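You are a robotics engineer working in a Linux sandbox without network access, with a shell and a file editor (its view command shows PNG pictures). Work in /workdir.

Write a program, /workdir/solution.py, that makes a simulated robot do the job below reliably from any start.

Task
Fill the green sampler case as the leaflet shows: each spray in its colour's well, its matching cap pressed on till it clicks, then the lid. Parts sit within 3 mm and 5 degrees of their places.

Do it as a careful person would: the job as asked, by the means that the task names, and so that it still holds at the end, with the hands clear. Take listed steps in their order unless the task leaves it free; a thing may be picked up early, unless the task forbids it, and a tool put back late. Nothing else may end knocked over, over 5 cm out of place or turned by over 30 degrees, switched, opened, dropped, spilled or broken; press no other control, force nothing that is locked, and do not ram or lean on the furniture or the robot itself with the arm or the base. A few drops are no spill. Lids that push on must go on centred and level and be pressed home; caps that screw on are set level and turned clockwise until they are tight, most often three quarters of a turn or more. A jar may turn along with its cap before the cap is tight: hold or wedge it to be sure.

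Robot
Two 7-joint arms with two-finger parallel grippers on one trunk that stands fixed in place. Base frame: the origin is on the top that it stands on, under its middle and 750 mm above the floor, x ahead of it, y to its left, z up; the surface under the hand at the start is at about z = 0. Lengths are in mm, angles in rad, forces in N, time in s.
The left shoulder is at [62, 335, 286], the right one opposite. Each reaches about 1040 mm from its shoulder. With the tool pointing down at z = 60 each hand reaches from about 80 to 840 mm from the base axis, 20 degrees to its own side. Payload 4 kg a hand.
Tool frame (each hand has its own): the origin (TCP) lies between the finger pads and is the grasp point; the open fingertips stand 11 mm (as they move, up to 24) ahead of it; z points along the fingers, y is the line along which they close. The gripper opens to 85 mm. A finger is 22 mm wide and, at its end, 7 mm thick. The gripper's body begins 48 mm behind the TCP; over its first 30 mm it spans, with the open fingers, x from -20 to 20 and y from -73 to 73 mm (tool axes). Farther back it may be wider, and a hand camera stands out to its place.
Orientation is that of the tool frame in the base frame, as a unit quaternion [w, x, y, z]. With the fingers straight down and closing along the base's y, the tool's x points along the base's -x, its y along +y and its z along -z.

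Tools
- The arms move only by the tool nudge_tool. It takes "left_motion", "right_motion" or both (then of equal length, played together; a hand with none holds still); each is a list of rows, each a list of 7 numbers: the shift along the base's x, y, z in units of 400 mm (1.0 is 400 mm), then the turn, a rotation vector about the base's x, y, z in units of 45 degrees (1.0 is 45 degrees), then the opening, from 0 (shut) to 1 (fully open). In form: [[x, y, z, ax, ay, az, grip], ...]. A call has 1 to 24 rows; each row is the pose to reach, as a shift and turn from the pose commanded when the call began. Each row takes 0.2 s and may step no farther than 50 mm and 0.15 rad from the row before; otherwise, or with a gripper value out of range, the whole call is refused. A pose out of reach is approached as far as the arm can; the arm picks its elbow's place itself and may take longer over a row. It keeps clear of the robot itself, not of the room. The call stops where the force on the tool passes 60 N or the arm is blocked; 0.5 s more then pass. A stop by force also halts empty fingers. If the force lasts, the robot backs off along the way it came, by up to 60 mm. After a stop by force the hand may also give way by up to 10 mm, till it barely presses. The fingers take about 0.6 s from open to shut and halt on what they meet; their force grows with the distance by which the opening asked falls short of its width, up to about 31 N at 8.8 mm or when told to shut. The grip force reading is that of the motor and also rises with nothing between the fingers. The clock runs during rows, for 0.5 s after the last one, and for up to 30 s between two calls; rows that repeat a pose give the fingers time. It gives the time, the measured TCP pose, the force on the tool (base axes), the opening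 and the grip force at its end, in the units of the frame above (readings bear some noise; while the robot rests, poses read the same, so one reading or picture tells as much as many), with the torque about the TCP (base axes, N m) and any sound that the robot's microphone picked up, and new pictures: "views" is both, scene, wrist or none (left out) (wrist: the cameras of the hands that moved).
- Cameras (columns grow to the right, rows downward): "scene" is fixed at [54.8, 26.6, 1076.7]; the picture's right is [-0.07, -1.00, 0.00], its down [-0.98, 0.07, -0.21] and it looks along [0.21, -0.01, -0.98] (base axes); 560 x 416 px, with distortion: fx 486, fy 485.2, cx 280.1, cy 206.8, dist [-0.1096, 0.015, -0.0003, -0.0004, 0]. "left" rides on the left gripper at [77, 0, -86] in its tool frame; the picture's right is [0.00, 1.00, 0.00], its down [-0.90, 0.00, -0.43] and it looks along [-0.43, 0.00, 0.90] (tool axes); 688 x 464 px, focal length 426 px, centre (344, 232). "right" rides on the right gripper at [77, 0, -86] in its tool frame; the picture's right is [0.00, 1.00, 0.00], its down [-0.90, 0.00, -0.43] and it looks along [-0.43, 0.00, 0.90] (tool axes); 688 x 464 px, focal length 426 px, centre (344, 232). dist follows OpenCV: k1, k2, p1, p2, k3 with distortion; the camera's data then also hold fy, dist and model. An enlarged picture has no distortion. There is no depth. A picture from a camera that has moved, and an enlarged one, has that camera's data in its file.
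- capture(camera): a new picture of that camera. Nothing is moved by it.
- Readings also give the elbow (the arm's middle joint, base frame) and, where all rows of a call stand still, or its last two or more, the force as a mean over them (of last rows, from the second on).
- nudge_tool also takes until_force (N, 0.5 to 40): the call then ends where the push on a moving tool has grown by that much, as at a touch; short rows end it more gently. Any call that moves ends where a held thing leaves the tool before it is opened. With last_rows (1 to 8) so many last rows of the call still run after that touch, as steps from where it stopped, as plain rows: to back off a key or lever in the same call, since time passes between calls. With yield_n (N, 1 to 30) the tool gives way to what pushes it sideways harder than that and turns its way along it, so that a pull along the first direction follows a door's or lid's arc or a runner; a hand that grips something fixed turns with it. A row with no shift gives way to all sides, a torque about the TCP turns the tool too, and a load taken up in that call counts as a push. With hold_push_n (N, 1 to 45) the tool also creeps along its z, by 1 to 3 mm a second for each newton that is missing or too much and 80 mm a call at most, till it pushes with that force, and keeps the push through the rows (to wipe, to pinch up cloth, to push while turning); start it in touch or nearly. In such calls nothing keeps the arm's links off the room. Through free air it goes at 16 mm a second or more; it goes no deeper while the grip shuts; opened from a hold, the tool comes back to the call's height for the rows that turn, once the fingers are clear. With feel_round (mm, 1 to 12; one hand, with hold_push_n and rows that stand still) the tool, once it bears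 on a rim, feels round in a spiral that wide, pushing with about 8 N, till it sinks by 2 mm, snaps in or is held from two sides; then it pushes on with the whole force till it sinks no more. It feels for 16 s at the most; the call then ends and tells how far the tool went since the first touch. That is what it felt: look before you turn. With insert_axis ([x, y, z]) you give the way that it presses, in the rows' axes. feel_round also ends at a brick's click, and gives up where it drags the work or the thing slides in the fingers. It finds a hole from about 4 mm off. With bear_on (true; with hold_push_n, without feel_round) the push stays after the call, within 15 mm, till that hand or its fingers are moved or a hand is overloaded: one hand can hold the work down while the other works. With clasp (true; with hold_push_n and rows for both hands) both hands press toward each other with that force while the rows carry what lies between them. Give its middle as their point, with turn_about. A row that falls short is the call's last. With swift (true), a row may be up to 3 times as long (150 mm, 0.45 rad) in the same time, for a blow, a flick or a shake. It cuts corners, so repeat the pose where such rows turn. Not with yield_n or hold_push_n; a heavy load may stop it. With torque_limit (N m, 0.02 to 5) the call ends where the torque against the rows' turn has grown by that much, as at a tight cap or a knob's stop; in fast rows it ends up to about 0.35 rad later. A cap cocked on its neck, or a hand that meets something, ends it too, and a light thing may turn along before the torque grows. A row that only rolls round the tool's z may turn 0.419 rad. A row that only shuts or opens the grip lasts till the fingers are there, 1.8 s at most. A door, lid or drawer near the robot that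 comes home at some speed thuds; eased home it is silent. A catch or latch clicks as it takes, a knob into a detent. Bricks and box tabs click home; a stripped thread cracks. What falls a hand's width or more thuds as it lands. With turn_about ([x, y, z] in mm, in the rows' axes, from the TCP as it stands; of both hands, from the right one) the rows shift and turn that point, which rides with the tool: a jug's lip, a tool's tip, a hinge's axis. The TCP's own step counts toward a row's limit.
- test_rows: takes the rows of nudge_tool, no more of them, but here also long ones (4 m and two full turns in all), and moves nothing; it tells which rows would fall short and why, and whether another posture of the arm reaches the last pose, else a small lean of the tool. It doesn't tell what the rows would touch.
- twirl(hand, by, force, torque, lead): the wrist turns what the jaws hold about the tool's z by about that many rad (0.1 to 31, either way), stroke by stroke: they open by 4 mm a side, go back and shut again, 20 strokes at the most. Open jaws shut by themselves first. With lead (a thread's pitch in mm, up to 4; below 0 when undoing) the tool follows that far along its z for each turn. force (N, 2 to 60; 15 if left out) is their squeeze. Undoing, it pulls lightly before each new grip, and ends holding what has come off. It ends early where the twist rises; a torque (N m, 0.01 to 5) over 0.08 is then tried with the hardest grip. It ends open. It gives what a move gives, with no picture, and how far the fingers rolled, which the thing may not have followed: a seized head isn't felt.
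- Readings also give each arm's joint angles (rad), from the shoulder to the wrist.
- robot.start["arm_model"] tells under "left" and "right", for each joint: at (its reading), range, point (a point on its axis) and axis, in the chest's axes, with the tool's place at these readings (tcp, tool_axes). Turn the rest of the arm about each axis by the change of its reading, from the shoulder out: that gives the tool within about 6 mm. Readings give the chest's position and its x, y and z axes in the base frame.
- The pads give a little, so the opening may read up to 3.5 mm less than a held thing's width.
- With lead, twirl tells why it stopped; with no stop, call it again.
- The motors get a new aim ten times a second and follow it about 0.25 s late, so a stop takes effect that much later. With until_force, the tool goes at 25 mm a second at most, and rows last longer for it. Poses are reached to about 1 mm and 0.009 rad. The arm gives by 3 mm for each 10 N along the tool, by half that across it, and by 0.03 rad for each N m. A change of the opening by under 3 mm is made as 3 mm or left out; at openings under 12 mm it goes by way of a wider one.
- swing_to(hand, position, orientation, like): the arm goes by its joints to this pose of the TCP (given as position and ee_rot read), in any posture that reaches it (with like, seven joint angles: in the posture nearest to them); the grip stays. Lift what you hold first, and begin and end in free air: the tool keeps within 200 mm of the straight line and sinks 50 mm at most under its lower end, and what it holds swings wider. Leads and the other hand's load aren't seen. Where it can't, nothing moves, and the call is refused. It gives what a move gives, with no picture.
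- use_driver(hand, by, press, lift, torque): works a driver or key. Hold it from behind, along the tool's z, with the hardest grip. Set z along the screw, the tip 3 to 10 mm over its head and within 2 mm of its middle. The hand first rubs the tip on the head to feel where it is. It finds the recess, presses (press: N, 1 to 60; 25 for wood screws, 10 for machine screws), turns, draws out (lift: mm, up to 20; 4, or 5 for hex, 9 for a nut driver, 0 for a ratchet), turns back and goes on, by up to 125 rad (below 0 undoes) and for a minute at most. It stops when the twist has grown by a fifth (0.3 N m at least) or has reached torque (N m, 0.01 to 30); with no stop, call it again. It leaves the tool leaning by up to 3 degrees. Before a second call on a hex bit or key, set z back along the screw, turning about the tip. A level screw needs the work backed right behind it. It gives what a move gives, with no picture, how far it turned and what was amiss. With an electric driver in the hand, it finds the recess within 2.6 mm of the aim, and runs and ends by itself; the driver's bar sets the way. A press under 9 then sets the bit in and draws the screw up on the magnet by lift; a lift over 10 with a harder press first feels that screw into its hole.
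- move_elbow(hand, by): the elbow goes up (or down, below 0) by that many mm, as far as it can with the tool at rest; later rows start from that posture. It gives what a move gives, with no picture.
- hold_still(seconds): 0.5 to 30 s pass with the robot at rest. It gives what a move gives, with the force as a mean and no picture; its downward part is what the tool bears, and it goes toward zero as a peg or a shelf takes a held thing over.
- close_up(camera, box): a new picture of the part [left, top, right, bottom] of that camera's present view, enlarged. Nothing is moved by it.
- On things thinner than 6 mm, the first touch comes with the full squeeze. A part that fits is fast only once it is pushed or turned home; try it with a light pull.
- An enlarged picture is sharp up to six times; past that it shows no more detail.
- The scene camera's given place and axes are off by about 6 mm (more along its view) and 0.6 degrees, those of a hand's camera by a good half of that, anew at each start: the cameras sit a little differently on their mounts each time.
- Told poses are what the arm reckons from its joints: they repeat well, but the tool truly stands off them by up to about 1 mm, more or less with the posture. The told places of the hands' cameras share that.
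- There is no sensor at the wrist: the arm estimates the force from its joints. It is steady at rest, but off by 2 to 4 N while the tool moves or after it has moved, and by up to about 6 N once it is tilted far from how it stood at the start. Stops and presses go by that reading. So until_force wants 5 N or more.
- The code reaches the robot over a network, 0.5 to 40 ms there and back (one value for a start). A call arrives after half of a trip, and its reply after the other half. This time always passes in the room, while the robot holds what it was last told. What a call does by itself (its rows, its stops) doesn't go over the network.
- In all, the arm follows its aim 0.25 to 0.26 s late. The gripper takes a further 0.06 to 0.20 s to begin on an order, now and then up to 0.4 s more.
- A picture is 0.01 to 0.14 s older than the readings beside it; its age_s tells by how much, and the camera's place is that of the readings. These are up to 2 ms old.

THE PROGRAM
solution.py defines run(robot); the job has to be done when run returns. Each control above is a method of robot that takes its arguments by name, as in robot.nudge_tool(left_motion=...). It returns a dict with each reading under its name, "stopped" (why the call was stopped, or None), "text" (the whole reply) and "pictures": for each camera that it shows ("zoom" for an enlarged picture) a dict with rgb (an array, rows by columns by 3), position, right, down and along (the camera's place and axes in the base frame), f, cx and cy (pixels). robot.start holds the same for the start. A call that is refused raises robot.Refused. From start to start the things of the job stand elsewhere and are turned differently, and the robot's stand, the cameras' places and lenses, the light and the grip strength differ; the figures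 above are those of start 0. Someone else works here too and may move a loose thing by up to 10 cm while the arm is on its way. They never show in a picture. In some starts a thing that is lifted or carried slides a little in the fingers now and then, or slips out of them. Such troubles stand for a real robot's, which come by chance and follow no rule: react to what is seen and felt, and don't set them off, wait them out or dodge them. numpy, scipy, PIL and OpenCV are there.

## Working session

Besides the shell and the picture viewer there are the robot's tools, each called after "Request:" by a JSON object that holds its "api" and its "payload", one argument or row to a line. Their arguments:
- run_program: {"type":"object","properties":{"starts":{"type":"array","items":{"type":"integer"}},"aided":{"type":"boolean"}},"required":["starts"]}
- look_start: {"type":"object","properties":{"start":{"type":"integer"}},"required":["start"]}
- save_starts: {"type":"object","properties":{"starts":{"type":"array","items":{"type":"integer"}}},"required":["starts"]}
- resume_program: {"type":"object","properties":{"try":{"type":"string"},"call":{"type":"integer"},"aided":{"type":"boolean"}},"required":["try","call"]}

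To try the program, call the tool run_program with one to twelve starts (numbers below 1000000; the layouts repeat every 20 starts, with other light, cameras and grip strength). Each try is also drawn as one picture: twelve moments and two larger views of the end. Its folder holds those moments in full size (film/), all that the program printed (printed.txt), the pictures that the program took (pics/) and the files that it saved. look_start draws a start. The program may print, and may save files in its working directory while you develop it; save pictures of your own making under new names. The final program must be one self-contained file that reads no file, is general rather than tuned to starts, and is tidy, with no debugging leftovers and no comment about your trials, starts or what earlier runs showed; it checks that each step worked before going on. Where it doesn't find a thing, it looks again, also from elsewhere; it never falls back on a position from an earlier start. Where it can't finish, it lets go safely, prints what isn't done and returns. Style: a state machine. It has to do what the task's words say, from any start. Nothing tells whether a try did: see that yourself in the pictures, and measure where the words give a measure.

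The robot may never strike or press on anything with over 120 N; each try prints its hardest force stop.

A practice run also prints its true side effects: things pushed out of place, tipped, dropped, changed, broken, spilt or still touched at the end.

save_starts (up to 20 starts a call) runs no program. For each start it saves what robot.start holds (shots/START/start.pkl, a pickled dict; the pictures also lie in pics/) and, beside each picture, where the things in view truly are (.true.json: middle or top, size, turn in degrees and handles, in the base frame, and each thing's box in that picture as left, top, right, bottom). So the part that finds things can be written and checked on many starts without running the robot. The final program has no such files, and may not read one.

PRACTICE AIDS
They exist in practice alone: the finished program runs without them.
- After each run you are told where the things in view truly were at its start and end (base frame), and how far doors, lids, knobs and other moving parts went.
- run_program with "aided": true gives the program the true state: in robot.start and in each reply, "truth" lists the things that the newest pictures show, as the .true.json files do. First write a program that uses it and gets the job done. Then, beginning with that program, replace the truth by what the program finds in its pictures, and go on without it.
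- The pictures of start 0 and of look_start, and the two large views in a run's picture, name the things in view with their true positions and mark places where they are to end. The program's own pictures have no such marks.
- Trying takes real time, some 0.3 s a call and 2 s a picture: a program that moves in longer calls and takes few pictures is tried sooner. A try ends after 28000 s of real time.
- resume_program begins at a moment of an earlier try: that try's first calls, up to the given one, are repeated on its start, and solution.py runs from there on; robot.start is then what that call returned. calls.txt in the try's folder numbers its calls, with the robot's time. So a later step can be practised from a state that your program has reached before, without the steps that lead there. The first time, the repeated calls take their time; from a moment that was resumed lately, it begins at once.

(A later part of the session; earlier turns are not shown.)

Request:
{"api": "run_program", "payload": {
  "starts": [115,116,117,118,119,120,121,122,123,124,125,126]
}}

```text
start 115: the program ran to its end; ended at 898 s after 477 calls; force stops 0; side effects: none; picture: runs/051_start115/film.png
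truly, at the start (base frame, mm): sampler case middle [223.0, 21.0, 25.0], turned 136.0 degrees; foam insert middle [351.0, 231.0, 32.0], turned 94.0 degrees; sampler lid middle [364.0, -205.0, 44.0], turned -91.0 degrees; yellow sample spray middle [229.0, 188.0, 44.0], turned -91.0 degrees; pink sample spray middle [231.0, 332.0, 44.0], turned -91.0 degrees; purple sample spray middle [229.0, 140.0, 44.0], turned -91.0 degrees; blue sample spray middle [231.0, 284.0, 44.0], turned -91.0 degrees; orange sample spray middle [230.0, 236.0, 44.0], turned -91.0 degrees; yellow spray cap middle [214.0, -168.0, 18.0], turned 20.0 degrees; pink spray cap middle [299.0, -303.0, 18.0], turned 17.0 degrees; purple spray cap middle [257.0, -111.0, 18.0], turned 6.0 degrees; blue spray cap middle [173.0, -117.0, 18.0], turned -108.0 degrees; orange spray cap middle [125.0, -277.0, 11.0], turned 161.0 degrees; sampler leaflet middle [548.0, -16.0, 133.0], turned -90.0 degrees; sampler kit board middle [285.0, 31.0, 11.0], turned -91.0 degrees
truly, at the end (base frame, mm): sampler case middle [218.0, 25.0, 25.0], turned 136.0 degrees; foam insert middle [217.0, 25.0, 35.0], turned 136.0 degrees; sampler lid middle [217.0, 25.0, 76.0], turned 136.0 degrees; yellow sample spray middle [263.0, -19.0, 67.0], turned -30.0 degrees; pink sample spray middle [240.0, 4.0, 67.0], turned 118.0 degrees; purple sample spray middle [217.0, 26.0, 67.0], turned 1.0 degrees; blue sample spray middle [194.0, 48.0, 67.0], turned 97.0 degrees; orange sample spray middle [171.0, 70.0, 67.0], turned 31.0 degrees; yellow spray cap middle [263.0, -19.0, 95.0], turned -58.0 degrees; pink spray cap middle [240.0, 4.0, 95.0], turned 151.0 degrees; purple spray cap middle [217.0, 26.0, 95.0], turned 151.0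 degrees; blue spray cap middle [194.0, 48.0, 95.0], turned 121.0 degrees; orange spray cap middle [171.0, 70.0, 95.0], turned -76.0 degrees
Trouble: the lid is not where it was.
The sampler case is filled and closed.

start 116: the program ran to its end; ended at 854 s after 450 calls; force stops 0; side effects: none; picture: runs/051_start116/film.png
truly, at the start (base frame, mm): sampler case middle [262.0, -9.0, 25.0], turned -15.0 degrees; foam insert middle [417.0, 302.0, 32.0], turned 93.0 degrees; sampler lid middle [414.0, -153.0, 44.0], turned 81.0 degrees; yellow sample spray middle [259.0, 202.0, 44.0], turned -91.0 degrees; pink sample spray middle [261.0, 346.0, 44.0], turned -91.0 degrees; purple sample spray middle [258.0, 154.0, 44.0], turned -91.0 degrees; blue sample spray middle [260.0, 298.0, 44.0], turned -91.0 degrees; orange sample spray middle [260.0, 250.0, 44.0], turned -91.0 degrees; yellow spray cap middle [334.0, 206.0, 18.0], turned -160.0 degrees; pink spray cap middle [301.0, -269.0, 18.0], turned 156.0 degrees; purple spray cap middle [287.0, -90.0, 18.0], turned 148.0 degrees; blue spray cap middle [228.0, -308.0, 9.0], turned 101.0 degrees; orange spray cap middle [359.0, -317.0, 9.0], turned -59.0 degrees; sampler leaflet middle [585.0, 76.0, 133.0], turned -86.0 degrees; sampler kit board middle [314.0, 45.0, 11.0], turned -91.0 degrees
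truly, at the end (base frame, mm): sampler case middle [252.0, -8.0, 25.0], turned -14.0 degrees; foam insert middle [251.0, -8.0, 35.0], turned 166.0 degrees; sampler lid middle [251.0, -8.0, 76.0], turned -14.0 degrees; yellow sample spray middle [313.0, -25.0, 67.0], turned -82.0 degrees; pink sample spray middle [282.0, -16.0, 67.0], turned 52.0 degrees; purple sample spray middle [251.0, -9.0, 67.0], turned 155.0 degrees; blue sample spray middle [220.0, 0.0, 67.0], turned 78.0 degrees; orange sample spray middle [189.0, 8.0, 67.0], turned 137.0 degrees; yellow spray cap middle [313.0, -25.0, 95.0], turned 10.0 degrees; pink spray cap middle [282.0, -16.0, 95.0], turned -179.0 degrees; purple spray cap middle [251.0, -9.0, 95.0], turned 101.0 degrees; blue spray cap middle [220.0, 0.0, 95.0], turned -29.0 degrees; orange spray cap middle [189.0, 8.0, 95.0], turned 158.0 degrees
The sampler case is filled and closed.

start 117: the program ran to its end; ended at 855 s after 439 calls; force stops 0; side effects: none; picture: runs/051_start117/film.png
truly, at the start (base frame, mm): sampler case middle [286.0, 78.0, 25.0], turned -24.0 degrees; foam insert middle [457.0, 355.0, 32.0], turned -141.0 degrees; sampler lid middle [480.0, -220.0, 43.0], turned -14.0 degrees; yellow sample spray middle [273.0, 206.0, 44.0], turned -90.0 degrees; pink sample spray middle [273.0, 350.0, 44.0], turned -90.0 degrees; purple sample spray middle [273.0, 158.0, 44.0], turned -90.0 degrees; blue sample spray middle [273.0, 302.0, 44.0], turned -90.0 degrees; orange sample spray middle [273.0, 254.0, 44.0], turned -90.0 degrees; yellow spray cap middle [363.0, -107.0, 18.0], turned 107.0 degrees; pink spray cap middle [447.0, -346.0, 9.0], turned -27.0 degrees; purple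 spray cap middle [204.0, 192.0, 18.0], turned -148.0 degrees; blue spray cap middle [291.0, -311.0, 9.0], turned 173.0 degrees; orange spray cap middle [325.0, -207.0, 18.0], turned -72.0 degrees; sampler leaflet middle [594.0, 53.0, 133.0], turned -88.0 degrees; sampler kit board middle [331.0, 50.0, 11.0], turned -90.0 degrees
truly, at the end (base frame, mm): sampler case middle [281.0, 77.0, 25.0], turned -23.0 degrees; foam insert middle [280.0, 77.0, 35.0], turned 157.0 degrees; sampler lid middle [280.0, 77.0, 76.0], turned 157.0 degrees; yellow sample spray middle [338.0, 52.0, 67.0], turned 144.0 degrees; pink sample spray middle [309.0, 64.0, 67.0], turned 97.0 degrees; purple sample spray middle [280.0, 76.0, 67.0], turned 115.0 degrees; blue sample spray middle [250.0, 89.0, 67.0], turned 90.0 degrees; orange sample spray middle [221.0, 103.0, 67.0], turned -123.0 degrees; yellow spray cap middle [338.0, 52.0, 95.0], turned -38.0 degrees; pink spray cap middle [309.0, 64.0, 95.0], turned -68.0 degrees; purple spray cap middle [280.0, 76.0, 95.0], turned -108.0 degrees; blue spray cap middle [250.0, 89.0, 95.0], turned -98.0 degrees; orange spray cap middle [221.0, 103.0, 95.0], turned 162.0 degrees
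The sampler case is filled and closed.

start 118: the program ran to its end; ended at 840 s after 437 calls; force stops 0; side effects: none; picture: runs/051_start118/film.png
truly, at the start (base frame, mm): sampler case middle [370.0, 17.0, 25.0], turned -171.0 degrees; foam insert middle [407.0, 343.0, 32.0], turned -165.0 degrees; sampler lid middle [491.0, -215.0, 42.0], turned 177.0 degrees; yellow sample spray middle [273.0, 206.0, 44.0], turned -90.0 degrees; pink sample spray middle [273.0, 350.0, 44.0], turned -90.0 degrees; purple sample spray middle [273.0, 158.0, 44.0], turned -90.0 degrees; blue sample spray middle [273.0, 302.0, 44.0], turned -90.0 degrees; orange sample spray middle [273.0, 254.0, 44.0], turned -90.0 degrees; yellow spray cap middle [289.0, -279.0, 18.0], turned 50.0 degrees; purple spray cap middle [229.0, -222.0, 18.0], turned 86.0 degrees; blue spray cap middle [181.0, -89.0, 9.0], turned -75.0 degrees; orange spray cap middle [228.0, -120.0, 18.0], turned 116.0 degrees; sampler leaflet middle [621.0, 64.0, 133.0], turned -87.0 degrees; sampler kit board middle [331.0, 50.0, 11.0], turned -90.0 degrees
truly, at the end (base frame, mm): sampler case middle [375.0, 15.0, 25.0], turned -171.0 degrees; foam insert middle [375.0, 14.0, 35.0], turned 9.0 degrees; sampler lid middle [374.0, 14.0, 76.0], turned -171.0 degrees; yellow sample spray middle [312.0, 3.0, 67.0], turned -109.0 degrees; pink sample spray middle [343.0, 8.0, 67.0], turned -96.0 degrees; purple sample spray middle [375.0, 13.0, 67.0], turned 10.0 degrees; blue sample spray middle [407.0, 19.0, 67.0], turned -88.0 degrees; orange sample spray middle [438.0, 25.0, 67.0], turned -64.0 degrees; yellow spray cap middle [312.0, 3.0, 95.0], turned -175.0 degrees;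 pink spray cap middle [343.0, 8.0, 95.0], turned 10.0 degrees; purple spray cap middle [375.0, 13.0, 95.0], turned -36.0 degrees; blue spray cap middle [407.0, 19.0, 95.0], turned 33.0 degrees; orange spray cap middle [438.0, 25.0, 95.0], turned -15.0 degrees
The sampler case is filled and closed.

start 119: the program ran to its end; ended at 768 s after 409 calls; force stops 0; side effects: none; picture: runs/051_start119/film.png
truly, at the start (base frame, mm): sampler case middle [318.0, 13.0, 25.0], turned -89.0 degrees; foam insert middle [366.0, 270.0, 32.0], turned 62.0 degrees; sampler lid middle [397.0, -221.0, 44.0], turned -89.0 degrees; yellow sample spray middle [250.0, 168.0, 44.0], turned -89.0 degrees; pink sample spray middle [248.0, 312.0, 44.0], turned -89.0 degrees; purple sample spray middle [251.0, 120.0, 44.0], turned -89.0 degrees; blue sample spray middle [248.0, 264.0, 44.0], turned -89.0 degrees; orange sample spray middle [249.0, 216.0, 44.0], turned -89.0 degrees; yellow spray cap middle [200.0, -252.0, 18.0], turned -1.0 degrees; pink spray cap middle [335.0, -110.0, 18.0], turned 71.0 degrees; purple spray cap middle [199.0, -202.0, 18.0], turned 57.0 degrees; blue spray cap middle [315.0, -220.0, 18.0], turned 63.0 degrees; orange spray cap middle [311.0, -355.0, 9.0], turned -132.0 degrees; sampler leaflet middle [623.0, -68.0, 133.0], turned -91.0 degrees; sampler kit board middle [310.0, 13.0, 11.0], turned -89.0 degrees
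truly, at the end (base frame, mm): sampler case middle [317.0, 17.0, 25.0], turned -89.0 degrees; foam insert middle [316.0, 18.0, 35.0], turned 91.0 degrees; sampler lid middle [316.0, 18.0, 76.0], turned 91.0 degrees; yellow sample spray middle [318.0, -46.0, 67.0], turned -134.0 degrees; pink sample spray middle [317.0, -14.0, 67.0], turned 66.0 degrees; purple sample spray middle [317.0, 18.0, 67.0], turned 156.0 degrees; blue sample spray middle [316.0, 50.0, 67.0], turned -70.0 degrees; orange sample spray middle [316.0, 82.0, 67.0], turned 167.0 degrees; yellow spray cap middle [318.0, -46.0, 95.0], turned -134.0 degrees; pink spray cap middle [317.0, -14.0, 95.0], turned 13.0 degrees; purple spray cap middle [317.0, 18.0, 95.0], turned 76.0 degrees; blue spray cap middle [316.0, 50.0, 95.0], turned 75.0 degrees; orange spray cap middle [316.0, 82.0, 95.0], turned -110.0 degrees
The sampler case is filled and closed.

start 120: the program ran to its end; ended at 791 s after 403 calls; force stops 0; side effects: none; picture: runs/051_start120/film.png
truly, at the start (base frame, mm): sampler case middle [284.0, 73.0, 25.0], turned -162.0 degrees; foam insert middle [469.0, 358.0, 32.0], turned -129.0 degrees; sampler lid middle [417.0, -189.0, 44.0], turned -90.0 degrees; yellow sample spray middle [275.0, 202.0, 44.0], turned -90.0 degrees; pink sample spray middle [274.0, 346.0, 44.0], turned -90.0 degrees; purple sample spray middle [275.0, 154.0, 44.0], turned -90.0 degrees; blue sample spray middle [275.0, 298.0, 44.0], turned -90.0 degrees; orange sample spray middle [275.0, 250.0, 44.0], turned -90.0 degrees; yellow spray cap middle [361.0, -80.0, 18.0], turned -169.0 degrees; pink spray cap middle [226.0, -283.0, 18.0], turned 167.0 degrees; purple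 spray cap middle [175.0, -137.0, 8.0], turned -166.0 degrees; blue spray cap middle [364.0, -289.0, 18.0], turned -174.0 degrees; orange spray cap middle [177.0, -55.0, 9.0], turned 172.0 degrees; sampler leaflet middle [622.0, 0.0, 133.0], turned -87.0 degrees; sampler kit board middle [333.0, 46.0, 11.0], turned -90.0 degrees
truly, at the end (base frame, mm): sampler case middle [281.0, 74.0, 25.0], turned -162.0 degrees; foam insert middle [281.0, 75.0, 35.0], turned -162.0 degrees; sampler lid middle [282.0, 75.0, 76.0], turned 18.0 degrees; yellow sample spray middle [342.0, 95.0, 67.0], turned 104.0 degrees; pink sample spray middle [312.0, 85.0, 67.0], turned 93.0 degrees; purple sample spray middle [281.0, 75.0, 67.0], turned -146.0 degrees; blue sample spray middle [250.0, 65.0, 67.0], turned 106.0 degrees; orange sample spray middle [221.0, 55.0, 67.0], turned 141.0 degrees; yellow spray cap middle [342.0, 95.0, 95.0], turned 13.0 degrees; pink spray cap middle [312.0, 85.0, 95.0], turned -169.0 degrees; purple spray cap middle [281.0, 75.0, 95.0], turned -167.0 degrees; blue spray cap middle [250.0, 65.0, 95.0], turned -57.0 degrees; orange spray cap middle [221.0, 55.0, 95.0], turned -133.0 degrees
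The sampler case is filled and closed.

start 121: the program ran to its end; ended at 949 s after 490 calls; force stops 0; side effects: none; picture: runs/051_start121/film.png
truly, at the start (base frame, mm): sampler case middle [327.0, 53.0, 25.0], turned 136.0 degrees; foam insert middle [323.0, 314.0, 32.0], turned -112.0 degrees; sampler lid middle [362.0, -226.0, 44.0], turned -90.0 degrees; yellow sample spray middle [222.0, 165.0, 44.0], turned -90.0 degrees; pink sample spray middle [223.0, 309.0, 44.0], turned -90.0 degrees; purple sample spray middle [222.0, 117.0, 44.0], turned -90.0 degrees; blue sample spray middle [223.0, 261.0, 44.0], turned -90.0 degrees; orange sample spray middle [222.0, 213.0, 44.0], turned -90.0 degrees; yellow spray cap middle [259.0, -172.0, 18.0], turned -153.0 degrees; pink spray cap middle [215.0, -320.0, 18.0], turned -19.0 degrees; purple spray cap middle [117.0, -125.0, 8.0], turned -145.0 degrees; blue spray cap middle [284.0, -344.0, 8.0], turned -93.0 degrees; orange spray cap middle [166.0, -224.0, 18.0], turned -152.0 degrees; sampler leaflet middle [561.0, 56.0, 133.0], turned -86.0 degrees; sampler kit board middle [280.0, 9.0, 11.0], turned -90.0 degrees
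truly, at the end (base frame, mm): sampler case middle [329.0, 58.0, 25.0], turned 136.0 degrees; foam insert middle [330.0, 57.0, 35.0], turned 136.0 degrees; sampler lid middle [330.0, 57.0, 76.0], turned -44.0 degrees; yellow sample spray middle [376.0, 12.0, 67.0], turned 85.0 degrees; pink sample spray middle [353.0, 35.0, 67.0], turned 109.0 degrees; purple sample spray middle [329.0, 57.0, 67.0], turned 82.0 degrees; blue sample spray middle [307.0, 81.0, 67.0], turned -28.0 degrees; orange sample spray middle [284.0, 103.0, 67.0], turned -138.0 degrees; yellow spray cap middle [376.0, 12.0, 95.0], turned -67.0 degrees; pink spray cap middle [353.0, 35.0, 95.0], turned 151.0 degrees; purple spray cap middle [329.0, 57.0, 95.0], turned -8.0 degrees; blue spray cap middle [307.0, 81.0, 95.0], turned 97.0 degrees; orange spray cap middle [284.0, 103.0, 95.0], turned 140.0 degrees
Trouble: the blue cap is not where it was.
The sampler case is filled and closed.

start 122: the program ran to its end; ended at 873 s after 462 calls; force stops 0; side effects: none; picture: runs/051_start122/film.png
truly, at the start (base frame, mm): sampler case middle [365.0, 25.0, 25.0], turned 28.0 degrees; foam insert middle [486.0, 332.0, 30.0], turned 23.0 degrees; sampler lid middle [381.0, -199.0, 44.0], turned 95.0 degrees; yellow sample spray middle [275.0, 199.0, 44.0], turned -90.0 degrees; pink sample spray middle [275.0, 343.0, 44.0], turned -90.0 degrees; purple sample spray middle [275.0, 151.0, 44.0], turned -90.0 degrees; blue sample spray middle [275.0, 295.0, 44.0], turned -90.0 degrees; orange sample spray middle [275.0, 247.0, 44.0], turned -90.0 degrees; yellow spray cap middle [290.0, -250.0, 18.0], turned -98.0 degrees; pink spray cap middle [362.0, -72.0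, 18.0], turned 134.0 degrees; purple spray cap middle [187.0, -185.0, 9.0], turned -159.0 degrees; blue spray cap middle [228.0, -136.0, 18.0], turned -94.0 degrees; orange spray cap middle [262.0, -310.0, 9.0], turned -158.0 degrees; sampler leaflet middle [606.0, 20.0, 133.0], turned -87.0 degrees; sampler kit board middle [333.0, 43.0, 11.0], turned -90.0 degrees
truly, at the end (base frame, mm): sampler case middle [373.0, 32.0, 25.0], turned 28.0 degrees; foam insert middle [374.0, 33.0, 35.0], turned 28.0 degrees; sampler lid middle [374.0, 34.0, 76.0], turned -152.0 degrees; yellow sample spray middle [317.0, 3.0, 67.0], turned -70.0 degrees; pink sample spray middle [346.0, 19.0, 67.0], turned -79.0 degrees; purple sample spray middle [374.0, 33.0, 67.0], turned 28.0 degrees; blue sample spray middle [402.0, 49.0, 67.0], turned -77.0 degrees; orange sample spray middle [431.0, 64.0, 67.0], turned -42.0 degrees; yellow spray cap middle [317.0, 3.0, 95.0], turned -103.0 degrees; pink spray cap middle [346.0, 19.0, 95.0], turned 13.0 degrees; purple spray cap middle [374.0, 33.0, 95.0], turned 13.0 degrees; blue spray cap middle [402.0, 49.0, 95.0], turned 43.0 degrees; orange spray cap middle [431.0, 64.0, 95.0], turned 43.0 degrees
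The sampler case is filled and closed.

start 123: the program ran to its end; ended at 878 s after 458 calls; force stops 0; side effects: none; picture: runs/051_start123/film.png
truly, at the start (base frame, mm): sampler case middle [298.0, -45.0, 25.0], turned -134.0 degrees; foam insert middle [398.0, 310.0, 32.0], turned -67.0 degrees; sampler lid middle [364.0, -235.0, 44.0], turned -90.0 degrees; yellow sample spray middle [223.0, 156.0, 44.0], turned -90.0 degrees; pink sample spray middle [223.0, 300.0, 44.0], turned -90.0 degrees; purple sample spray middle [223.0, 108.0, 44.0], turned -90.0 degrees; blue sample spray middle [223.0, 252.0, 44.0], turned -90.0 degrees; orange sample spray middle [223.0, 204.0, 44.0], turned -90.0 degrees; yellow spray cap middle [132.0, -182.0, 9.0], turned -61.0 degrees; pink spray cap middle [428.0, -292.0, 9.0], turned -79.0 degrees; purple spray cap middle [230.0, -282.0, 18.0], turned 103.0 degrees; blue spray cap middle [148.0, -364.0, 9.0], turned 62.0 degrees; orange spray cap middle [283.0, -212.0, 18.0], turned -60.0 degrees; sampler leaflet middle [572.0, -37.0, 133.0], turned -94.0 degrees; sampler kit board middle [281.0, 0.0, 11.0], turned -90.0 degrees
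truly, at the end (base frame, mm): sampler case middle [297.0, -46.0, 25.0], turned -135.0 degrees; foam insert middle [297.0, -45.0, 35.0], turned -135.0 degrees; sampler lid middle [298.0, -44.0, 76.0], turned 45.0 degrees; yellow sample spray middle [342.0, 1.0, 67.0], turned 162.0 degrees; pink sample spray middle [319.0, -22.0, 67.0], turned 3.0 degrees; purple sample spray middle [298.0, -45.0, 67.0], turned 135.0 degrees; blue sample spray middle [275.0, -67.0, 67.0], turned -152.0 degrees; orange sample spray middle [253.0, -91.0, 67.0], turned 115.0 degrees; yellow spray cap middle [342.0, 1.0, 95.0], turned 31.0 degrees; pink spray cap middle [319.0, -22.0, 95.0], turned -120.0 degrees; purple spray cap middle [298.0, -45.0, 95.0], turned 72.0 degrees; blue spray cap middle [275.0, -67.0, 95.0], turned 160.0 degrees; orange spray cap middle [253.0, -91.0, 95.0], turned -169.0 degrees
Trouble: a pose is out of the right arm's reach.
The sampler case is filled and closed.

start 124: the program ran to its end; ended at 819 s after 425 calls; force stops 0; side effects: none; picture: runs/051_start124/film.png
truly, at the start (base frame, mm): sampler case middle [280.0, 39.0, 25.0], turned -44.0 degrees; foam insert middle [388.0, 359.0, 32.0], turned -102.0 degrees; sampler lid middle [388.0, -181.0, 44.0], turned -92.0 degrees; yellow sample spray middle [258.0, 214.0, 44.0], turned -92.0 degrees; pink sample spray middle [262.0, 358.0, 44.0], turned -92.0 degrees; purple sample spray middle [257.0, 166.0, 44.0], turned -92.0 degrees; blue sample spray middle [261.0, 310.0, 44.0], turned -92.0 degrees; orange sample spray middle [259.0, 262.0, 44.0], turned -92.0 degrees; yellow spray cap middle [196.0, -209.0, 18.0], turned 175.0 degrees; pink spray cap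 middle [185.0, -264.0, 18.0], turned -62.0 degrees; purple spray cap middle [303.0, -75.0, 18.0], turned -6.0 degrees; blue spray cap middle [292.0, -269.0, 18.0], turned -25.0 degrees; orange spray cap middle [243.0, -309.0, 9.0], turned -8.0 degrees; sampler leaflet middle [608.0, 41.0, 133.0], turned -95.0 degrees; sampler kit board middle [311.0, 56.0, 11.0], turned -92.0 degrees
truly, at the end (base frame, mm): sampler case middle [270.0, 44.0, 25.0], turned -44.0 degrees; foam insert middle [269.0, 44.0, 35.0], turned 136.0 degrees; sampler lid middle [269.0, 44.0, 76.0], turned 136.0 degrees; yellow sample spray middle [315.0, -1.0, 67.0], turned 12.0 degrees; pink sample spray middle [292.0, 21.0, 67.0], turned 55.0 degrees; purple sample spray middle [269.0, 44.0, 67.0], turned 171.0 degrees; blue sample spray middle [245.0, 66.0, 67.0], turned 86.0 degrees; orange sample spray middle [222.0, 88.0, 67.0], turned -123.0 degrees; yellow spray cap middle [315.0, -1.0, 95.0], turned -29.0 degrees; pink spray cap middle [292.0, 21.0, 95.0], turned -149.0 degrees; purple spray cap middle [269.0, 44.0, 95.0], turned 121.0 degrees; blue spray cap middle [245.0, 66.0, 95.0], turned -149.0 degrees; orange spray cap middle [222.0, 88.0, 95.0], turned 131.0 degrees
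The sampler case is filled and closed.

start 125: the program ran to its end; ended at 805 s after 427 calls; force stops 0; side effects: none; picture: runs/051_start125/film.png
truly, at the start (base frame, mm): sampler case middle [212.0, 40.0, 25.0], turned 169.0 degrees; foam insert middle [320.0, 254.0, 32.0], turned -90.0 degrees; sampler lid middle [418.0, -268.0, 44.0], turned 2.0 degrees; yellow sample spray middle [223.0, 156.0, 44.0], turned -90.0 degrees; pink sample spray middle [223.0, 300.0, 44.0], turned -90.0 degrees; purple sample spray middle [223.0, 108.0, 44.0], turned -90.0 degrees; blue sample spray middle [223.0, 252.0, 44.0], turned -90.0 degrees; orange sample spray middle [223.0, 204.0, 44.0], turned -90.0 degrees; yellow spray cap middle [256.0, -291.0, 17.0], turned 87.0 degrees; purple spray cap middle [132.0, -354.0, 8.0], turned -125.0 degrees; blue spray cap middle [311.0, -184.0, 17.0], turned 79.0 degrees; orange spray cap middle [273.0, -221.0, 17.0], turned 45.0 degrees; sampler leaflet middle [555.0, 58.0, 133.0], turned -86.0 degrees; sampler kit board middle [281.0, 0.0, 11.0], turned -90.0 degrees
truly, at the end (base frame, mm): sampler case middle [208.0, 39.0, 25.0], turned 169.0 degrees; foam insert middle [207.0, 39.0, 35.0], turned 169.0 degrees; sampler lid middle [207.0, 38.0, 76.0], turned -11.0 degrees; yellow sample spray middle [270.0, 26.0, 67.0], turned 135.0 degrees; pink sample spray middle [238.0, 32.0, 67.0], turned -37.0 degrees; purple sample spray middle [207.0, 39.0, 67.0], turned -118.0 degrees; blue sample spray middle [175.0, 44.0, 67.0], turned -20.0 degrees; orange sample spray middle [144.0, 51.0, 67.0], turned 92.0 degrees; yellow spray cap middle [270.0, 26.0, 95.0], turned -20.0 degrees; pink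 spray cap middle [238.0, 32.0, 95.0], turned -125.0 degrees; purple spray cap middle [207.0, 39.0, 95.0], turned 14.0 degrees; blue spray cap middle [175.0, 44.0, 95.0], turned -96.0 degrees; orange spray cap middle [144.0, 51.0, 95.0], turned -96.0 degrees
Trouble: the right arm stopped short (stopped in row 5 (right hand): the held thing left the tool; the commanded pose is now the measured one).
The sampler case is filled and closed.

start 126: the program ran to its end; ended at 1075 s after 562 calls; force stops 0; side effects: none; picture: runs/051_start126/film.png
truly, at the start (base frame, mm): sampler case middle [378.0, 52.0, 25.0], turned 93.0 degrees; foam insert middle [406.0, 319.0, 32.0], turned 99.0 degrees; sampler lid middle [384.0, -212.0, 44.0], turned -94.0 degrees; yellow sample spray middle [271.0, 160.0, 44.0], turned -89.0 degrees; pink sample spray middle [269.0, 304.0, 44.0], turned -89.0 degrees; purple sample spray middle [272.0, 112.0, 44.0], turned -89.0 degrees; blue sample spray middle [270.0, 256.0, 44.0], turned -89.0 degrees; orange sample spray middle [270.0, 208.0, 44.0], turned -89.0 degrees; yellow spray cap middle [182.0, -126.0, 8.0], turned -163.0 degrees; pink spray cap middle [326.0, -379.0, 8.0], turned -13.0 degrees; purple spray cap middle [452.0, -319.0, 18.0], turned 90.0 degrees; blue spray cap middle [264.0, -263.0, 18.0], turned -40.0 degrees; orange spray cap middle [391.0, -347.0, 8.0], turned -123.0 degrees; sampler leaflet middle [593.0, 89.0, 133.0], turned -88.0 degrees; sampler kit board middle [332.0, 5.0, 11.0], turned -89.0 degrees
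truly, at the end (base frame, mm): sampler case middle [379.0, 57.0, 25.0], turned 94.0 degrees; foam insert middle [380.0, 57.0, 35.0], turned 94.0 degrees; sampler lid middle [384.0, -212.0, 44.0], turned -94.0 degrees; yellow sample spray middle [384.0, -6.0, 67.0], turned 99.0 degrees; pink sample spray middle [382.0, 26.0, 67.0], turned -46.0 degrees; purple sample spray middle [380.0, 58.0, 67.0], turned -65.0 degrees; blue sample spray middle [379.0, 88.0, 67.0], turned -14.0 degrees; orange sample spray middle [376.0, 121.0, 67.0], turned 39.0 degrees; yellow spray cap middle [384.0, -6.0, 95.0], turned -11.0 degrees; pink spray cap middle [382.0, 26.0, 95.0], turned 109.0 degrees; purple spray cap middle [380.0, 58.0, 95.0], turned 178.0 degrees; blue spray cap middle [379.0, 88.0, 95.0], turned -2.0 degrees; orange spray cap middle [736.0, -170.0, 9.0], turned 9.0 degrees
Trouble: the pink cap is not where it was.
Trouble: the right arm could not rise (stopped in row 8 (right hand): the held thing left the tool; the commanded pose is now the measured one).
Trouble: the right arm stopped short (stopped in row 24 (right hand): the held thing left the tool; the commanded pose is now the measured one).
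Trouble: the orange cap is not to be found.
Trouble: the orange cap is not to be found.
Trouble: the orange cap is not to be found.
Not in place: orange cap, lid.
```

View /workdir/runs/051_start126/film.png

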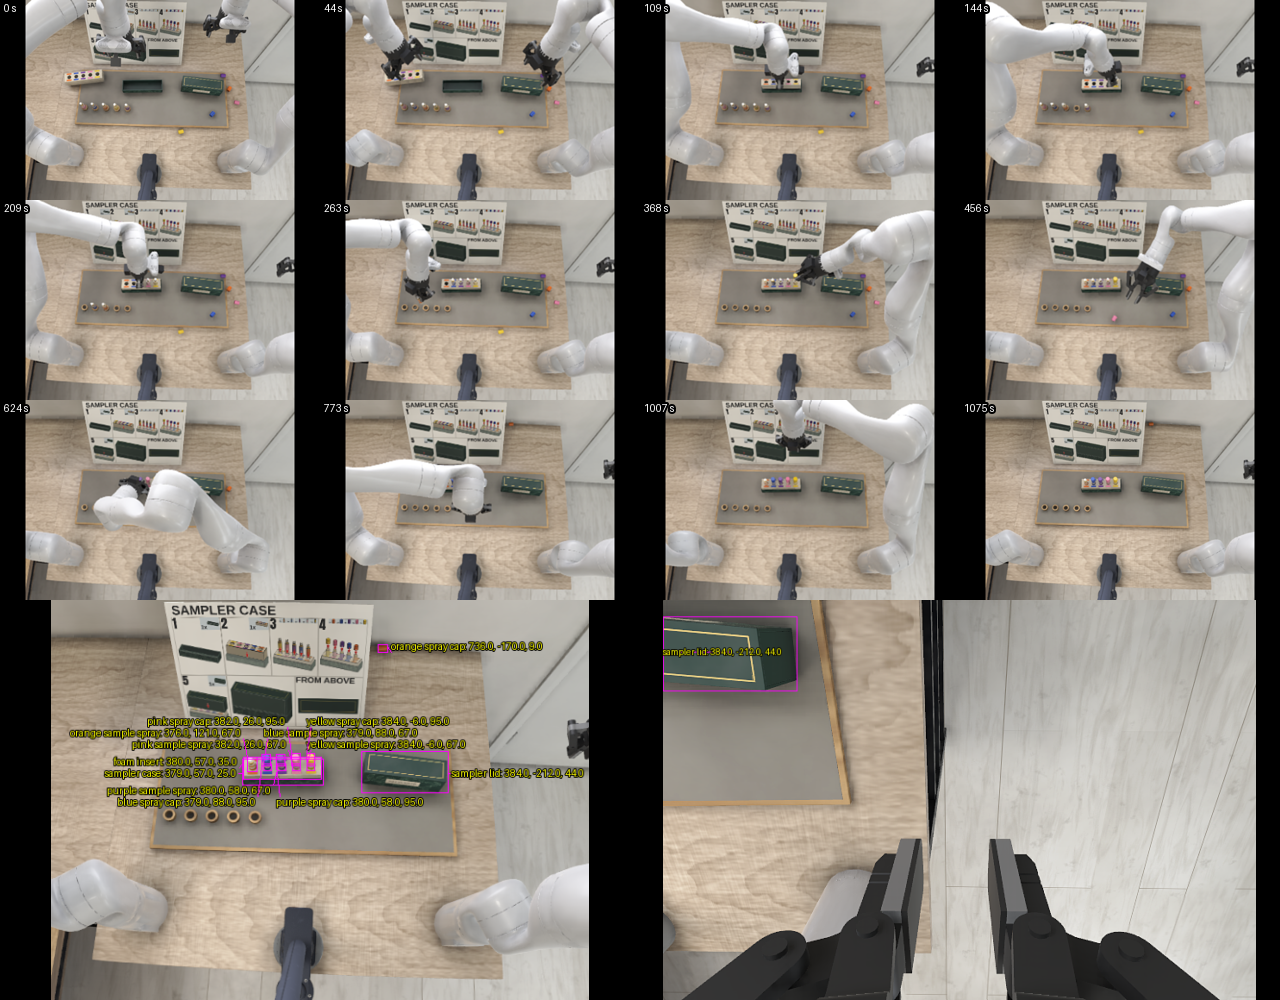

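```bash
cd /workdir; awk '$2>690 && $2<900' runs/051_start126/calls.txt | cut -c1-110 | awk '{printf "%s@%s:%s ",$1,$2,substr($4,1,3)}'; echo; ls runs/051_start126/pics/*.png | sed 's/.*\///' | tail -75 | tr '\n' ' '
```

```text
377@690.9:nud 378@693.9:nud 379@694.6:nud 380@696.3:nud 381@697.8:nud 382@697.8:clo 383@703.2:nud 384@704.6:nud 385@710.2:swi 386@712.0:nud 387@712.0:clo 388@715.7:nud 389@715.7:clo 390@722.8:nud 391@722.8:clo 392@724.2:nud 393@728.7:nud 394@728.7:clo 395@729.8:nud 396@730.7:nud 397@731.6:nud 398@732.5:nud 399@734.9:nud 400@734.9:clo 401@741.5:nud 402@742.6:nud 403@743.7:nud 404@743.7:cap 405@745.1:nud 406@748.8:swi 407@750.3:nud 408@750.3:cap 409@751.5:nud 410@757.9:swi 411@759.4:nud 412@761.3:nud 413@765.0:swi 414@766.5:nud 415@766.5:cap 416@769.8:nud 417@769.8:cap 418@772.9:nud 419@772.9:cap 420@776.2:nud 421@776.2:cap 422@779.9:nud 423@779.9:cap 424@785.7:nud 425@786.6:nud 426@789.7:nud 427@789.7:cap 428@793.2:nud 429@796.5:nud 430@796.5:cap 431@799.9:nud 432@799.9:cap 433@803.3:nud 434@804.1:nud 435@807.5:swi 436@809.0:nud 437@809.0:cap 438@812.2:nud 439@812.2:cap 440@815.0:nud 441@816.9:nud 442@822.4:swi 443@823.9:nud 444@823.9:cap 445@827.1:nud 446@827.1:cap 447@827.9:nud 448@829.0:nud 449@829.1:cap 450@833.7:nud 451@833.7:cap 452@836.8:nud 453@836.8:cap 454@841.4:nud 455@842.3:nud 456@851.4:swi 457@852.9:nud 458@852.9:cap 459@854.1:nud 460@858.6:swi 461@860.1:nud 462@860.1:cap 463@864.6:nud 464@864.6:cap 465@868.3:nud 466@868.3:cap 467@872.4:nud 468@872.4:cap 469@877.1:nud 470@877.1:cap 471@878.7:nud 472@883.0:swi 473@887.1:swi 474@888.6:nud 475@889.4:nud 476@893.8:swi 477@895.3:nud 478@895.3:cap 479@899.1:nud 480@899.9:nud 
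309_zoom.png 315_zoom.png 320_zoom.png 323_zoom.png 330_zoom.png 342_zoom.png 344_zoom.png 347_zoom.png 357_zoom.png 359_zoom.png 361_zoom.png 364_zoom.png 367_zoom.png 373_zoom.png 375_zoom.png 377_zoom.png 380_zoom.png 390_zoom.png 392_zoom.png 395_zoom.png 402_zoom.png 405_zoom.png 411_zoom.png 413_zoom.png 415_zoom.png 418_zoom.png 428_zoom.png 433_zoom.png 435_zoom.png 437_zoom.png 440_zoom.png 447_zoom.png 451_right.png 455_right.png 462_left.png 464_left.png 467_left.png 469_left.png 471_left.png 475_right.png 478_left.png 480_left.png 485_right.png 487_right.png 493_left.png 495_left.png 498_left.png 500_left.png 502_left.png 507_right.png 512_right.png 514_right.png 516_right.png 518_right.png 520_right.png 528_left.png 534_right.png 536_right.png 541_left.png 545_left.png 549_left.png 550_left.png 558_right.png 565_left.png 567_left.png 572_left.png 580_right.png 583_right.png 587_right.png 592_left.png 596_left.png 602_right.png 604_right.png 608_left.png 610_left.png 
```

```bash
cd /workdir && md5sum solution.py my/solution_051.py && wc -l src/*.py solution.py && cat src/i_job.py
```

```text
4a445370cda8874304d9b503527d26e0  solution.py
4a445370cda8874304d9b503527d26e0  my/solution_051.py
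   105 src/a_base.py
    99 src/b_parts.py
   261 src/c_fit.py
    54 src/d_see.py
   383 src/d_things.py
   406 src/e_arm.py
    80 src/f_scene.py
   208 src/g_steps.py
   115 src/h_plan.py
   352 src/i_job.py
  2063 solution.py
  4126 total


# --------------------------------------------------------------------------- the job

State = enum.Enum("State", "SURVEY CHOOSE SEARCH INSPECT PICK SET_DOWN PLACE VERIFY RECOVER REVIEW FINISH GIVE_UP END")


class Job:
    """The state machine: each state is the method of its name and returns the next state."""

    STATIONS = ((350, 210, 390, 0, 25), (380, 210, 310), (330, 210, 310, 55, -8))
    PATIENCE = 14  # troubles within one step before the job is given up
    ASIDE = ((0, 0), (0, 0), (0.8, 0), (-0.8, 0), (0, 0.8), (0, -0.8))  # where one try after the other aims

    def __init__(self, robot):
        self.link, self.scene = Link(robot), Scene()
        self.arms = [Arm(self.link, "left"), Arm(self.link, "right")]
        self.planner, scene = Planner(self.scene, self.arms), self.scene
        self.steps = ([InsertStep(scene, scene.insert, scene.case)]
                      + [SprayStep(scene, spray, scene.insert) for spray in scene.sprays]
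                      + [CapStep(scene, cap, spray) for cap, spray in zip(scene.caps, scene.sprays)]
                      + [LidStep(scene, scene.lid, scene.insert)])
        self.step, self.arm, self.rest = self.steps[0], self.arms[0], None
        self.troubles, self.misses, self.touched = 0, 0, False

    def run(self, state=State.SURVEY):
        while state is not State.END:
            try:
                state = getattr(self, state.name.lower())()
            except Trouble as trouble:
                print(f"Trouble: {trouble}.")
                self.troubles += 1
                self.planner.doubt = 0.4 * (self.troubles - 1)
                state = State.RECOVER
            if self.troubles > self.PATIENCE and state is not State.END:
                state = State.GIVE_UP

    # ---- what the states share

    def other(self, arm):
        return self.arms[arm is self.arms[0]]

    def world(self, arm):
        """All that an arm keeps clear of on its way."""
        other = self.other(arm)
        solids = self.scene.obstacles() if self.scene.leaflet.seen else FIXTURES + [BACK]
        return solids + [TABLE, LOOSE] + other.model.solids(other.joints)

    def go(self, arm, target, purpose=None):
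        """Takes an arm to a pose; if it fails, that pose, or the one it was to lead to, is shunned."""
        try:
            arm.travel(target, self.world(arm))
        except Trouble:
            self.planner.shunned.append((arm, target if purpose is None else purpose))
            raise

    def go_above(self, target):
        self.go(self.arm, self.arm.hover(target, self.scene.ground()), target)

    def descend(self, target, short):
        """Goes straight down till just short of a pose; if something is in the way, that pose is shunned."""
        if self.arm.feel(moved(target, short * Z), 8):
            self.planner.shunned.append((self.arm, target))
            self.touched = True
            raise Trouble(f"the {self.arm.name} hand was stopped on its way down")

    def park(self, arm):
        if norm(arm.pose[:3, 3] - arm.parking[:3, 3]) > 10:
            self.go(arm, arm.parking)

    def engage(self, arm):
        """Makes this the working arm, with the other one out of its way."""
        self.park(self.other(arm))
        self.arm = arm

    def sight(self, thing):
        view = self.arm.look(thing.place, thing.size.max() + 25).among(self.scene.screens(thing))
        return view.among([self.arm.held.solid(self.arm.load)]) if self.arm.held else view

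    def confirm(self, thing, views, slack=None):
        if not self.scene.see(thing, views, slack=slack):
            self.scene.lose(thing)
            raise Trouble(f"the {thing.name} is not where it was")

    def locate(self, fixture, views):
        frame, _ = fixture.find(views, None)
        if frame is None:
            raise Trouble(f"the {fixture.name} is not to be seen")
        self.scene.move(fixture, frame)

    def take_camera(self, *wanted):
        """Takes a camera to a lookout, if one is in reach; an arm that holds something does the looking itself."""
        choice = self.planner.lookout([self.arm] + [self.other(self.arm)] * (not self.arm.held), *wanted)
        if choice:
            self.engage(choice[0])
            self.go(*choice)
        return bool(choice)

    def overview(self, point):
        """A wide picture from above a point, in a list, if one can be had; with no point, from where the hand is."""
        if point is not None and not self.take_camera(point * (1, 1, 0), [330 * Z] + cone(330, 20)):
            return []
        return [self.arm.look().without([self.arm.held.solid(self.arm.load)] if self.arm.held else [])]

    def look_at(self, thing, above, *choices):
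        """An enlarged picture of a thing above some height, from the first choice of offsets that shows it well."""
        corners, screens = thing.solid().corners(), self.scene.screens(thing)
        corners = corners[corners[:, 2] > above]

        def hidden(offset):
            return np.any([solid.blocks(corners, thing.place + offset) for solid in screens], 0).mean()

        for most, offsets in itertools.product((0, 0.12, 0.3, 0.6), choices):
            if self.take_camera(thing.place, [offset for offset in offsets if hidden(offset) <= most]):
                return self.sight(thing)
        return None

    def study(self, thing, views, choices):
        """Adds a close look to these views, if one can be had, and finds the thing anew in them."""
        view = self.look_at(thing, 0, *choices)
        if view:
            views = views + [view]
            frame, _ = thing.find(views, self.scene.board)
            thing.frame = thing.frame if frame is None else frame
            self.confirm(thing, views)
        return views

    def measure_grip(self):
        """Measures the held thing in the fingers; says whether it was seen there."""
        arm, thing = self.arm, self.arm.held
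        if not self.step.is_held(arm):
            raise Trouble(f"the {thing.name} is not in the fingers")
        view = arm.look(arm.load[:3, 3], thing.size.max() + 20).among(self.scene.obstacles())
        grip = thing.in_hand(arm.grip, view.from_tool(), arm.gap)
        arm.grip = arm.grip if grip is None else grip
        return grip is not None

    def check_grip(self):
        if not self.measure_grip():
            self.misses += 2
            raise Trouble(f"the {self.arm.held.name} sits badly in the fingers")

    def let_go(self):
        arm, thing = self.arm, self.arm.held
        opening = arm.width + RELEASE
        thing.frame, thing.seen, arm.held = arm.load, True, None
        arm.set_opening(opening)
        arm.lift_clear(self.scene.ground())

    # ---- the states

    def survey(self):
        """Calibrates both cameras and finds the board, the leaflet and all parts that are in sight."""
        scene, order = self.scene, sorted(self.arms, key=lambda arm: arm.side * arm.pose[1, 3])
        shots = {arm: [(arm.snap(), arm.pose)] for arm in order}
        for arm in order:
            arm.opening = OPEN
            arm.line(raised(arm.aim, 350), settle=0)
        for place, arm in itertools.product(self.STATIONS, order):
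            self.go(arm, moved(station(arm, *place), self.planner.dice.uniform(-8, 8, 3) * min(self.troubles, 4)))
            shots[arm].append((arm.snap(), arm.pose))
        for arm in order:
            arm.calibrate(shots[arm])
        overviews = [arm.view(shots[arm][1][0]) for arm in order]
        self.locate(scene.board, overviews)
        for arm, view in zip(order, overviews):
            arm.balance(view, scene.board)
        views = {arm: [arm.view(picture) for picture, _ in shots[arm][1:]] for arm in order}
        self.locate(scene.leaflet, [views[arm][0] for arm in order])
        for arm in order:
            arm.mount = sharpen_mount(views[arm], scene.board)
        everything = sum(views.values(), [])
        scene.board.frame = scene.board.refine(scene.board.frame, everything)[0]
        for thing in scene.parts:
            scene.seek(thing, everything)
        return State.CHOOSE

    def choose(self):
        """Decides what the first step that is not done needs next."""
        if not self.step.done and self.step.base.seen and self.step.is_home():
            self.step.conclude()
        step = next((step for step in self.steps if not step.done), None)
        if step is None:
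            return State.FINISH
        if step is not self.step:
            self.step, self.troubles, self.planner.doubt, self.planner.shunned = step, 0, 0.0, []
        if not step.base.seen or not (step.thing.seen or self.arm.held):
            return State.SEARCH
        if self.arm.held:
            return State.PLACE if self.rest is None and self.misses < 4 else State.SET_DOWN
        return State.PICK if step.thing.oriented else State.INSPECT

    def search(self):
        """Looks for the missing base or thing: from here, over its last place, then all over the table."""
        thing = self.step.thing if self.step.base.seen else self.scene.anchor(self.step.base)
        last = thing.place * (1, 1, 0)
        far = sorted(grid((170, 420), (-480, -240, 0, 240, 480), (0,)), key=lambda point: norm(point - last))
        views = []
        for point in [None, last, last + 120 * Y, last - 120 * Y] + far:
            for view in self.overview(point):
                views.append(view)
                if self.scene.seek(thing, views[-3:]):
                    return State.CHOOSE
        self.troubles += self.PATIENCE // 3
        raise Trouble(f"the {thing.name} is not to be found")

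    def inspect(self):
        """Looks at a cap from above, to learn how it lies, and at its ends, till it is clear which is the open one."""
        cap = self.step.thing
        views = self.study(cap, [], [cone(distance, slant, 12) for distance, slant in ((210, 17), (300, 27))])
        ends = [cap.frame[:3, 2], -cap.frame[:3, 2]]
        for _ in range(2):
            if cap.lies():
                views = self.study(cap, views, [
                    [way for end in ends for way in cone(far, slant, 36) if unit(way * (1, 1, 0)) @ end > least]
                    for far, slant, least in ((210, 45, 0.99), (210, 35, 0.8), (300, 40, 0.6), (400, 30, 0.6))])
            if views:
                cap.orient(views[-1], 0.08 / (1 + self.troubles))
                if cap.oriented:
                    return State.CHOOSE
                ends = [end for end in ends if end @ (views[-1].eye - cap.place) < 0]
        raise Trouble(f"the open end of the {cap.name} is in doubt")

    def pick(self):
        step, thing = self.step, self.step.thing
        _, arm, thing.frame, hold, self.rest = self.planner.plan(step, self.arm)
        self.engage(arm)
        arm.opening, self.misses = thing.width(hold) + step.spare, 0
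        self.go_above(thing.frame @ hold)
        self.confirm(thing, [self.sight(thing)])
        arm.line(raised(thing.frame @ hold, arm.aim[2, 3]))
        self.descend(thing.frame @ hold, 2)
        view = self.sight(thing)
        if view.reaches(thing.place[None]).all():
            self.confirm(thing, [view])
        arm.steer(thing.frame @ hold)
        arm.set_opening(step.closed)
        grip = inv(arm.pose) @ thing.frame
        arm.held, arm.grip, thing.seen = thing, pose(inv(hold)[:3, :3], grip[:3, 3] * (1, 0, 1)), False
        arm.lift_clear(self.scene.ground())
        self.check_grip()
        return State.CHOOSE

    def set_down(self):
        """Lays the held thing on a free place, to take it anew."""
        arm, thing, planned = self.arm, self.step.thing, self.rest is not None and self.misses < 4
        rest, self.rest, self.misses = self.rest if planned else self.planner.rest(self.step, arm), None, 4
        self.troubles += 1
        self.go_above(rest @ inv(arm.grip))
        if planned:
            self.check_grip()
        self.descend(rest @ inv(arm.grip), 12)
        arm.feel(rest @ inv(arm.grip), 6, 1.5)
        self.let_go()
        thing.frame, thing.oriented = rest, planned or type(thing).oriented
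        self.confirm(thing, [self.sight(thing)])
        return State.CHOOSE

    def place(self):
        """Measures the base and the grip, and seats the held thing."""
        step, arm = self.step, self.arm
        goal, cost = self.planner.goal(step, arm, inv(arm.grip))
        if not np.isfinite(cost):
            return State.SET_DOWN
        self.misses, views = self.misses + 1, []
        for viewpoint in self.planner.viewpoints(step, arm, goal):
            self.go(arm, viewpoint, goal @ inv(arm.grip))
            views.append(self.sight(step.base))
        self.confirm(step.base, views, step.base_slack)
        goal = step.goal_like(goal)
        goal = level(goal[:3, 3], heading(goal)) @ shift(*self.ASIDE[step.tries % len(self.ASIDE)])
        self.go_above(goal @ inv(arm.grip))
        self.descend(goal @ inv(arm.grip), step.entry + 10)
        self.check_grip()
        step.tries += 1
        if not step.seat(arm, goal):
            raise Trouble(f"the {step.thing.name} did not go home")
        if not step.clicked:
            self.measure_grip()
            if not -4.5 < arm.load[2, 3] - goal[2, 3] < 3.5:
                raise Trouble(f"the {step.thing.name} did not come to rest at its height")
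        self.let_go()
        return State.VERIFY

    def verify(self):
        """Looks whether the thing that was let go over its base is home."""
        step, thing = self.step, self.step.thing
        thing.seen, view = False, self.sight(thing)
        for slant in (25, 45, None):
            if view and self.scene.see(thing, [view], step.guesses(), SEATED) and step.is_home():
                return State.CHOOSE
            view = slant and self.look_at(thing, thing.place[2], cone(150 + thing.size.max(), slant, 12))
        raise Trouble(f"the {thing.name} is not in its place")

    def recover(self):
        """Takes stock after a trouble and gets the hand into free air."""
        arm, step = self.arm, self.step
        for each in self.arms:
            each.aim = each.pose
        if not self.scene.leaflet.seen:
            return State.SURVEY
        dropped = arm.held and not step.is_held(arm)
        if dropped:
            step.thing.frame, arm.held = arm.load, None
        if not arm.held:
            arm.set_opening(max(arm.opening, step.thing.size[1] + RELEASE))
        arm.lift_clear(self.scene.ground())
        if arm.held and self.misses < 4:
            self.check_grip()
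        if dropped and norm((step.thing.place - step.goals()[0][:3, 3])[:2]) < 12:
            step.thing.frame = moved(step.thing.frame, (step.goals()[0][2, 3] - step.thing.place[2]) * Z)
            return State.VERIFY
        return State.REVIEW if self.touched or self.troubles % 4 == 0 else State.CHOOSE

    def review(self):
        """Looks whether a loose thing has come into the way."""
        scene, self.touched = self.scene, False
        for view in self.overview(self.arm.aim[:3, 3]):
            for thing in scene.parts:
                loose = thing not in scene.packed + [self.arm.held]
                if loose and not scene.see(thing, [view.among(scene.screens(thing))]):
                    scene.seek(thing, [view])
        return State.CHOOSE

    def finish(self):
        self.park(self.arm)
        print("The sampler case is filled and closed.")
        return State.END

    def give_up(self):
        """Sets down what is held, gets the hand clear and says what is left to do."""
        arm = self.arm
        arm.aim = arm.pose
        if arm.held and not self.step.is_held(arm):
            arm.held = None
        if arm.held:
            with contextlib.suppress(Trouble):
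                arm.lift_clear(self.scene.ground())
                self.set_down()
        with contextlib.suppress(Trouble):
            if arm.held:
                arm.lower(arm.load[2, 3], 8, 5)
                self.let_go()
            arm.lift_clear(self.scene.ground())
            self.park(arm)
        left = [step.thing.name for step in self.steps if not step.done]
        print(f"Not in place: {', '.join(left) or 'nothing'}.")
        return State.END


def run(robot):
    Job(robot).run()
```

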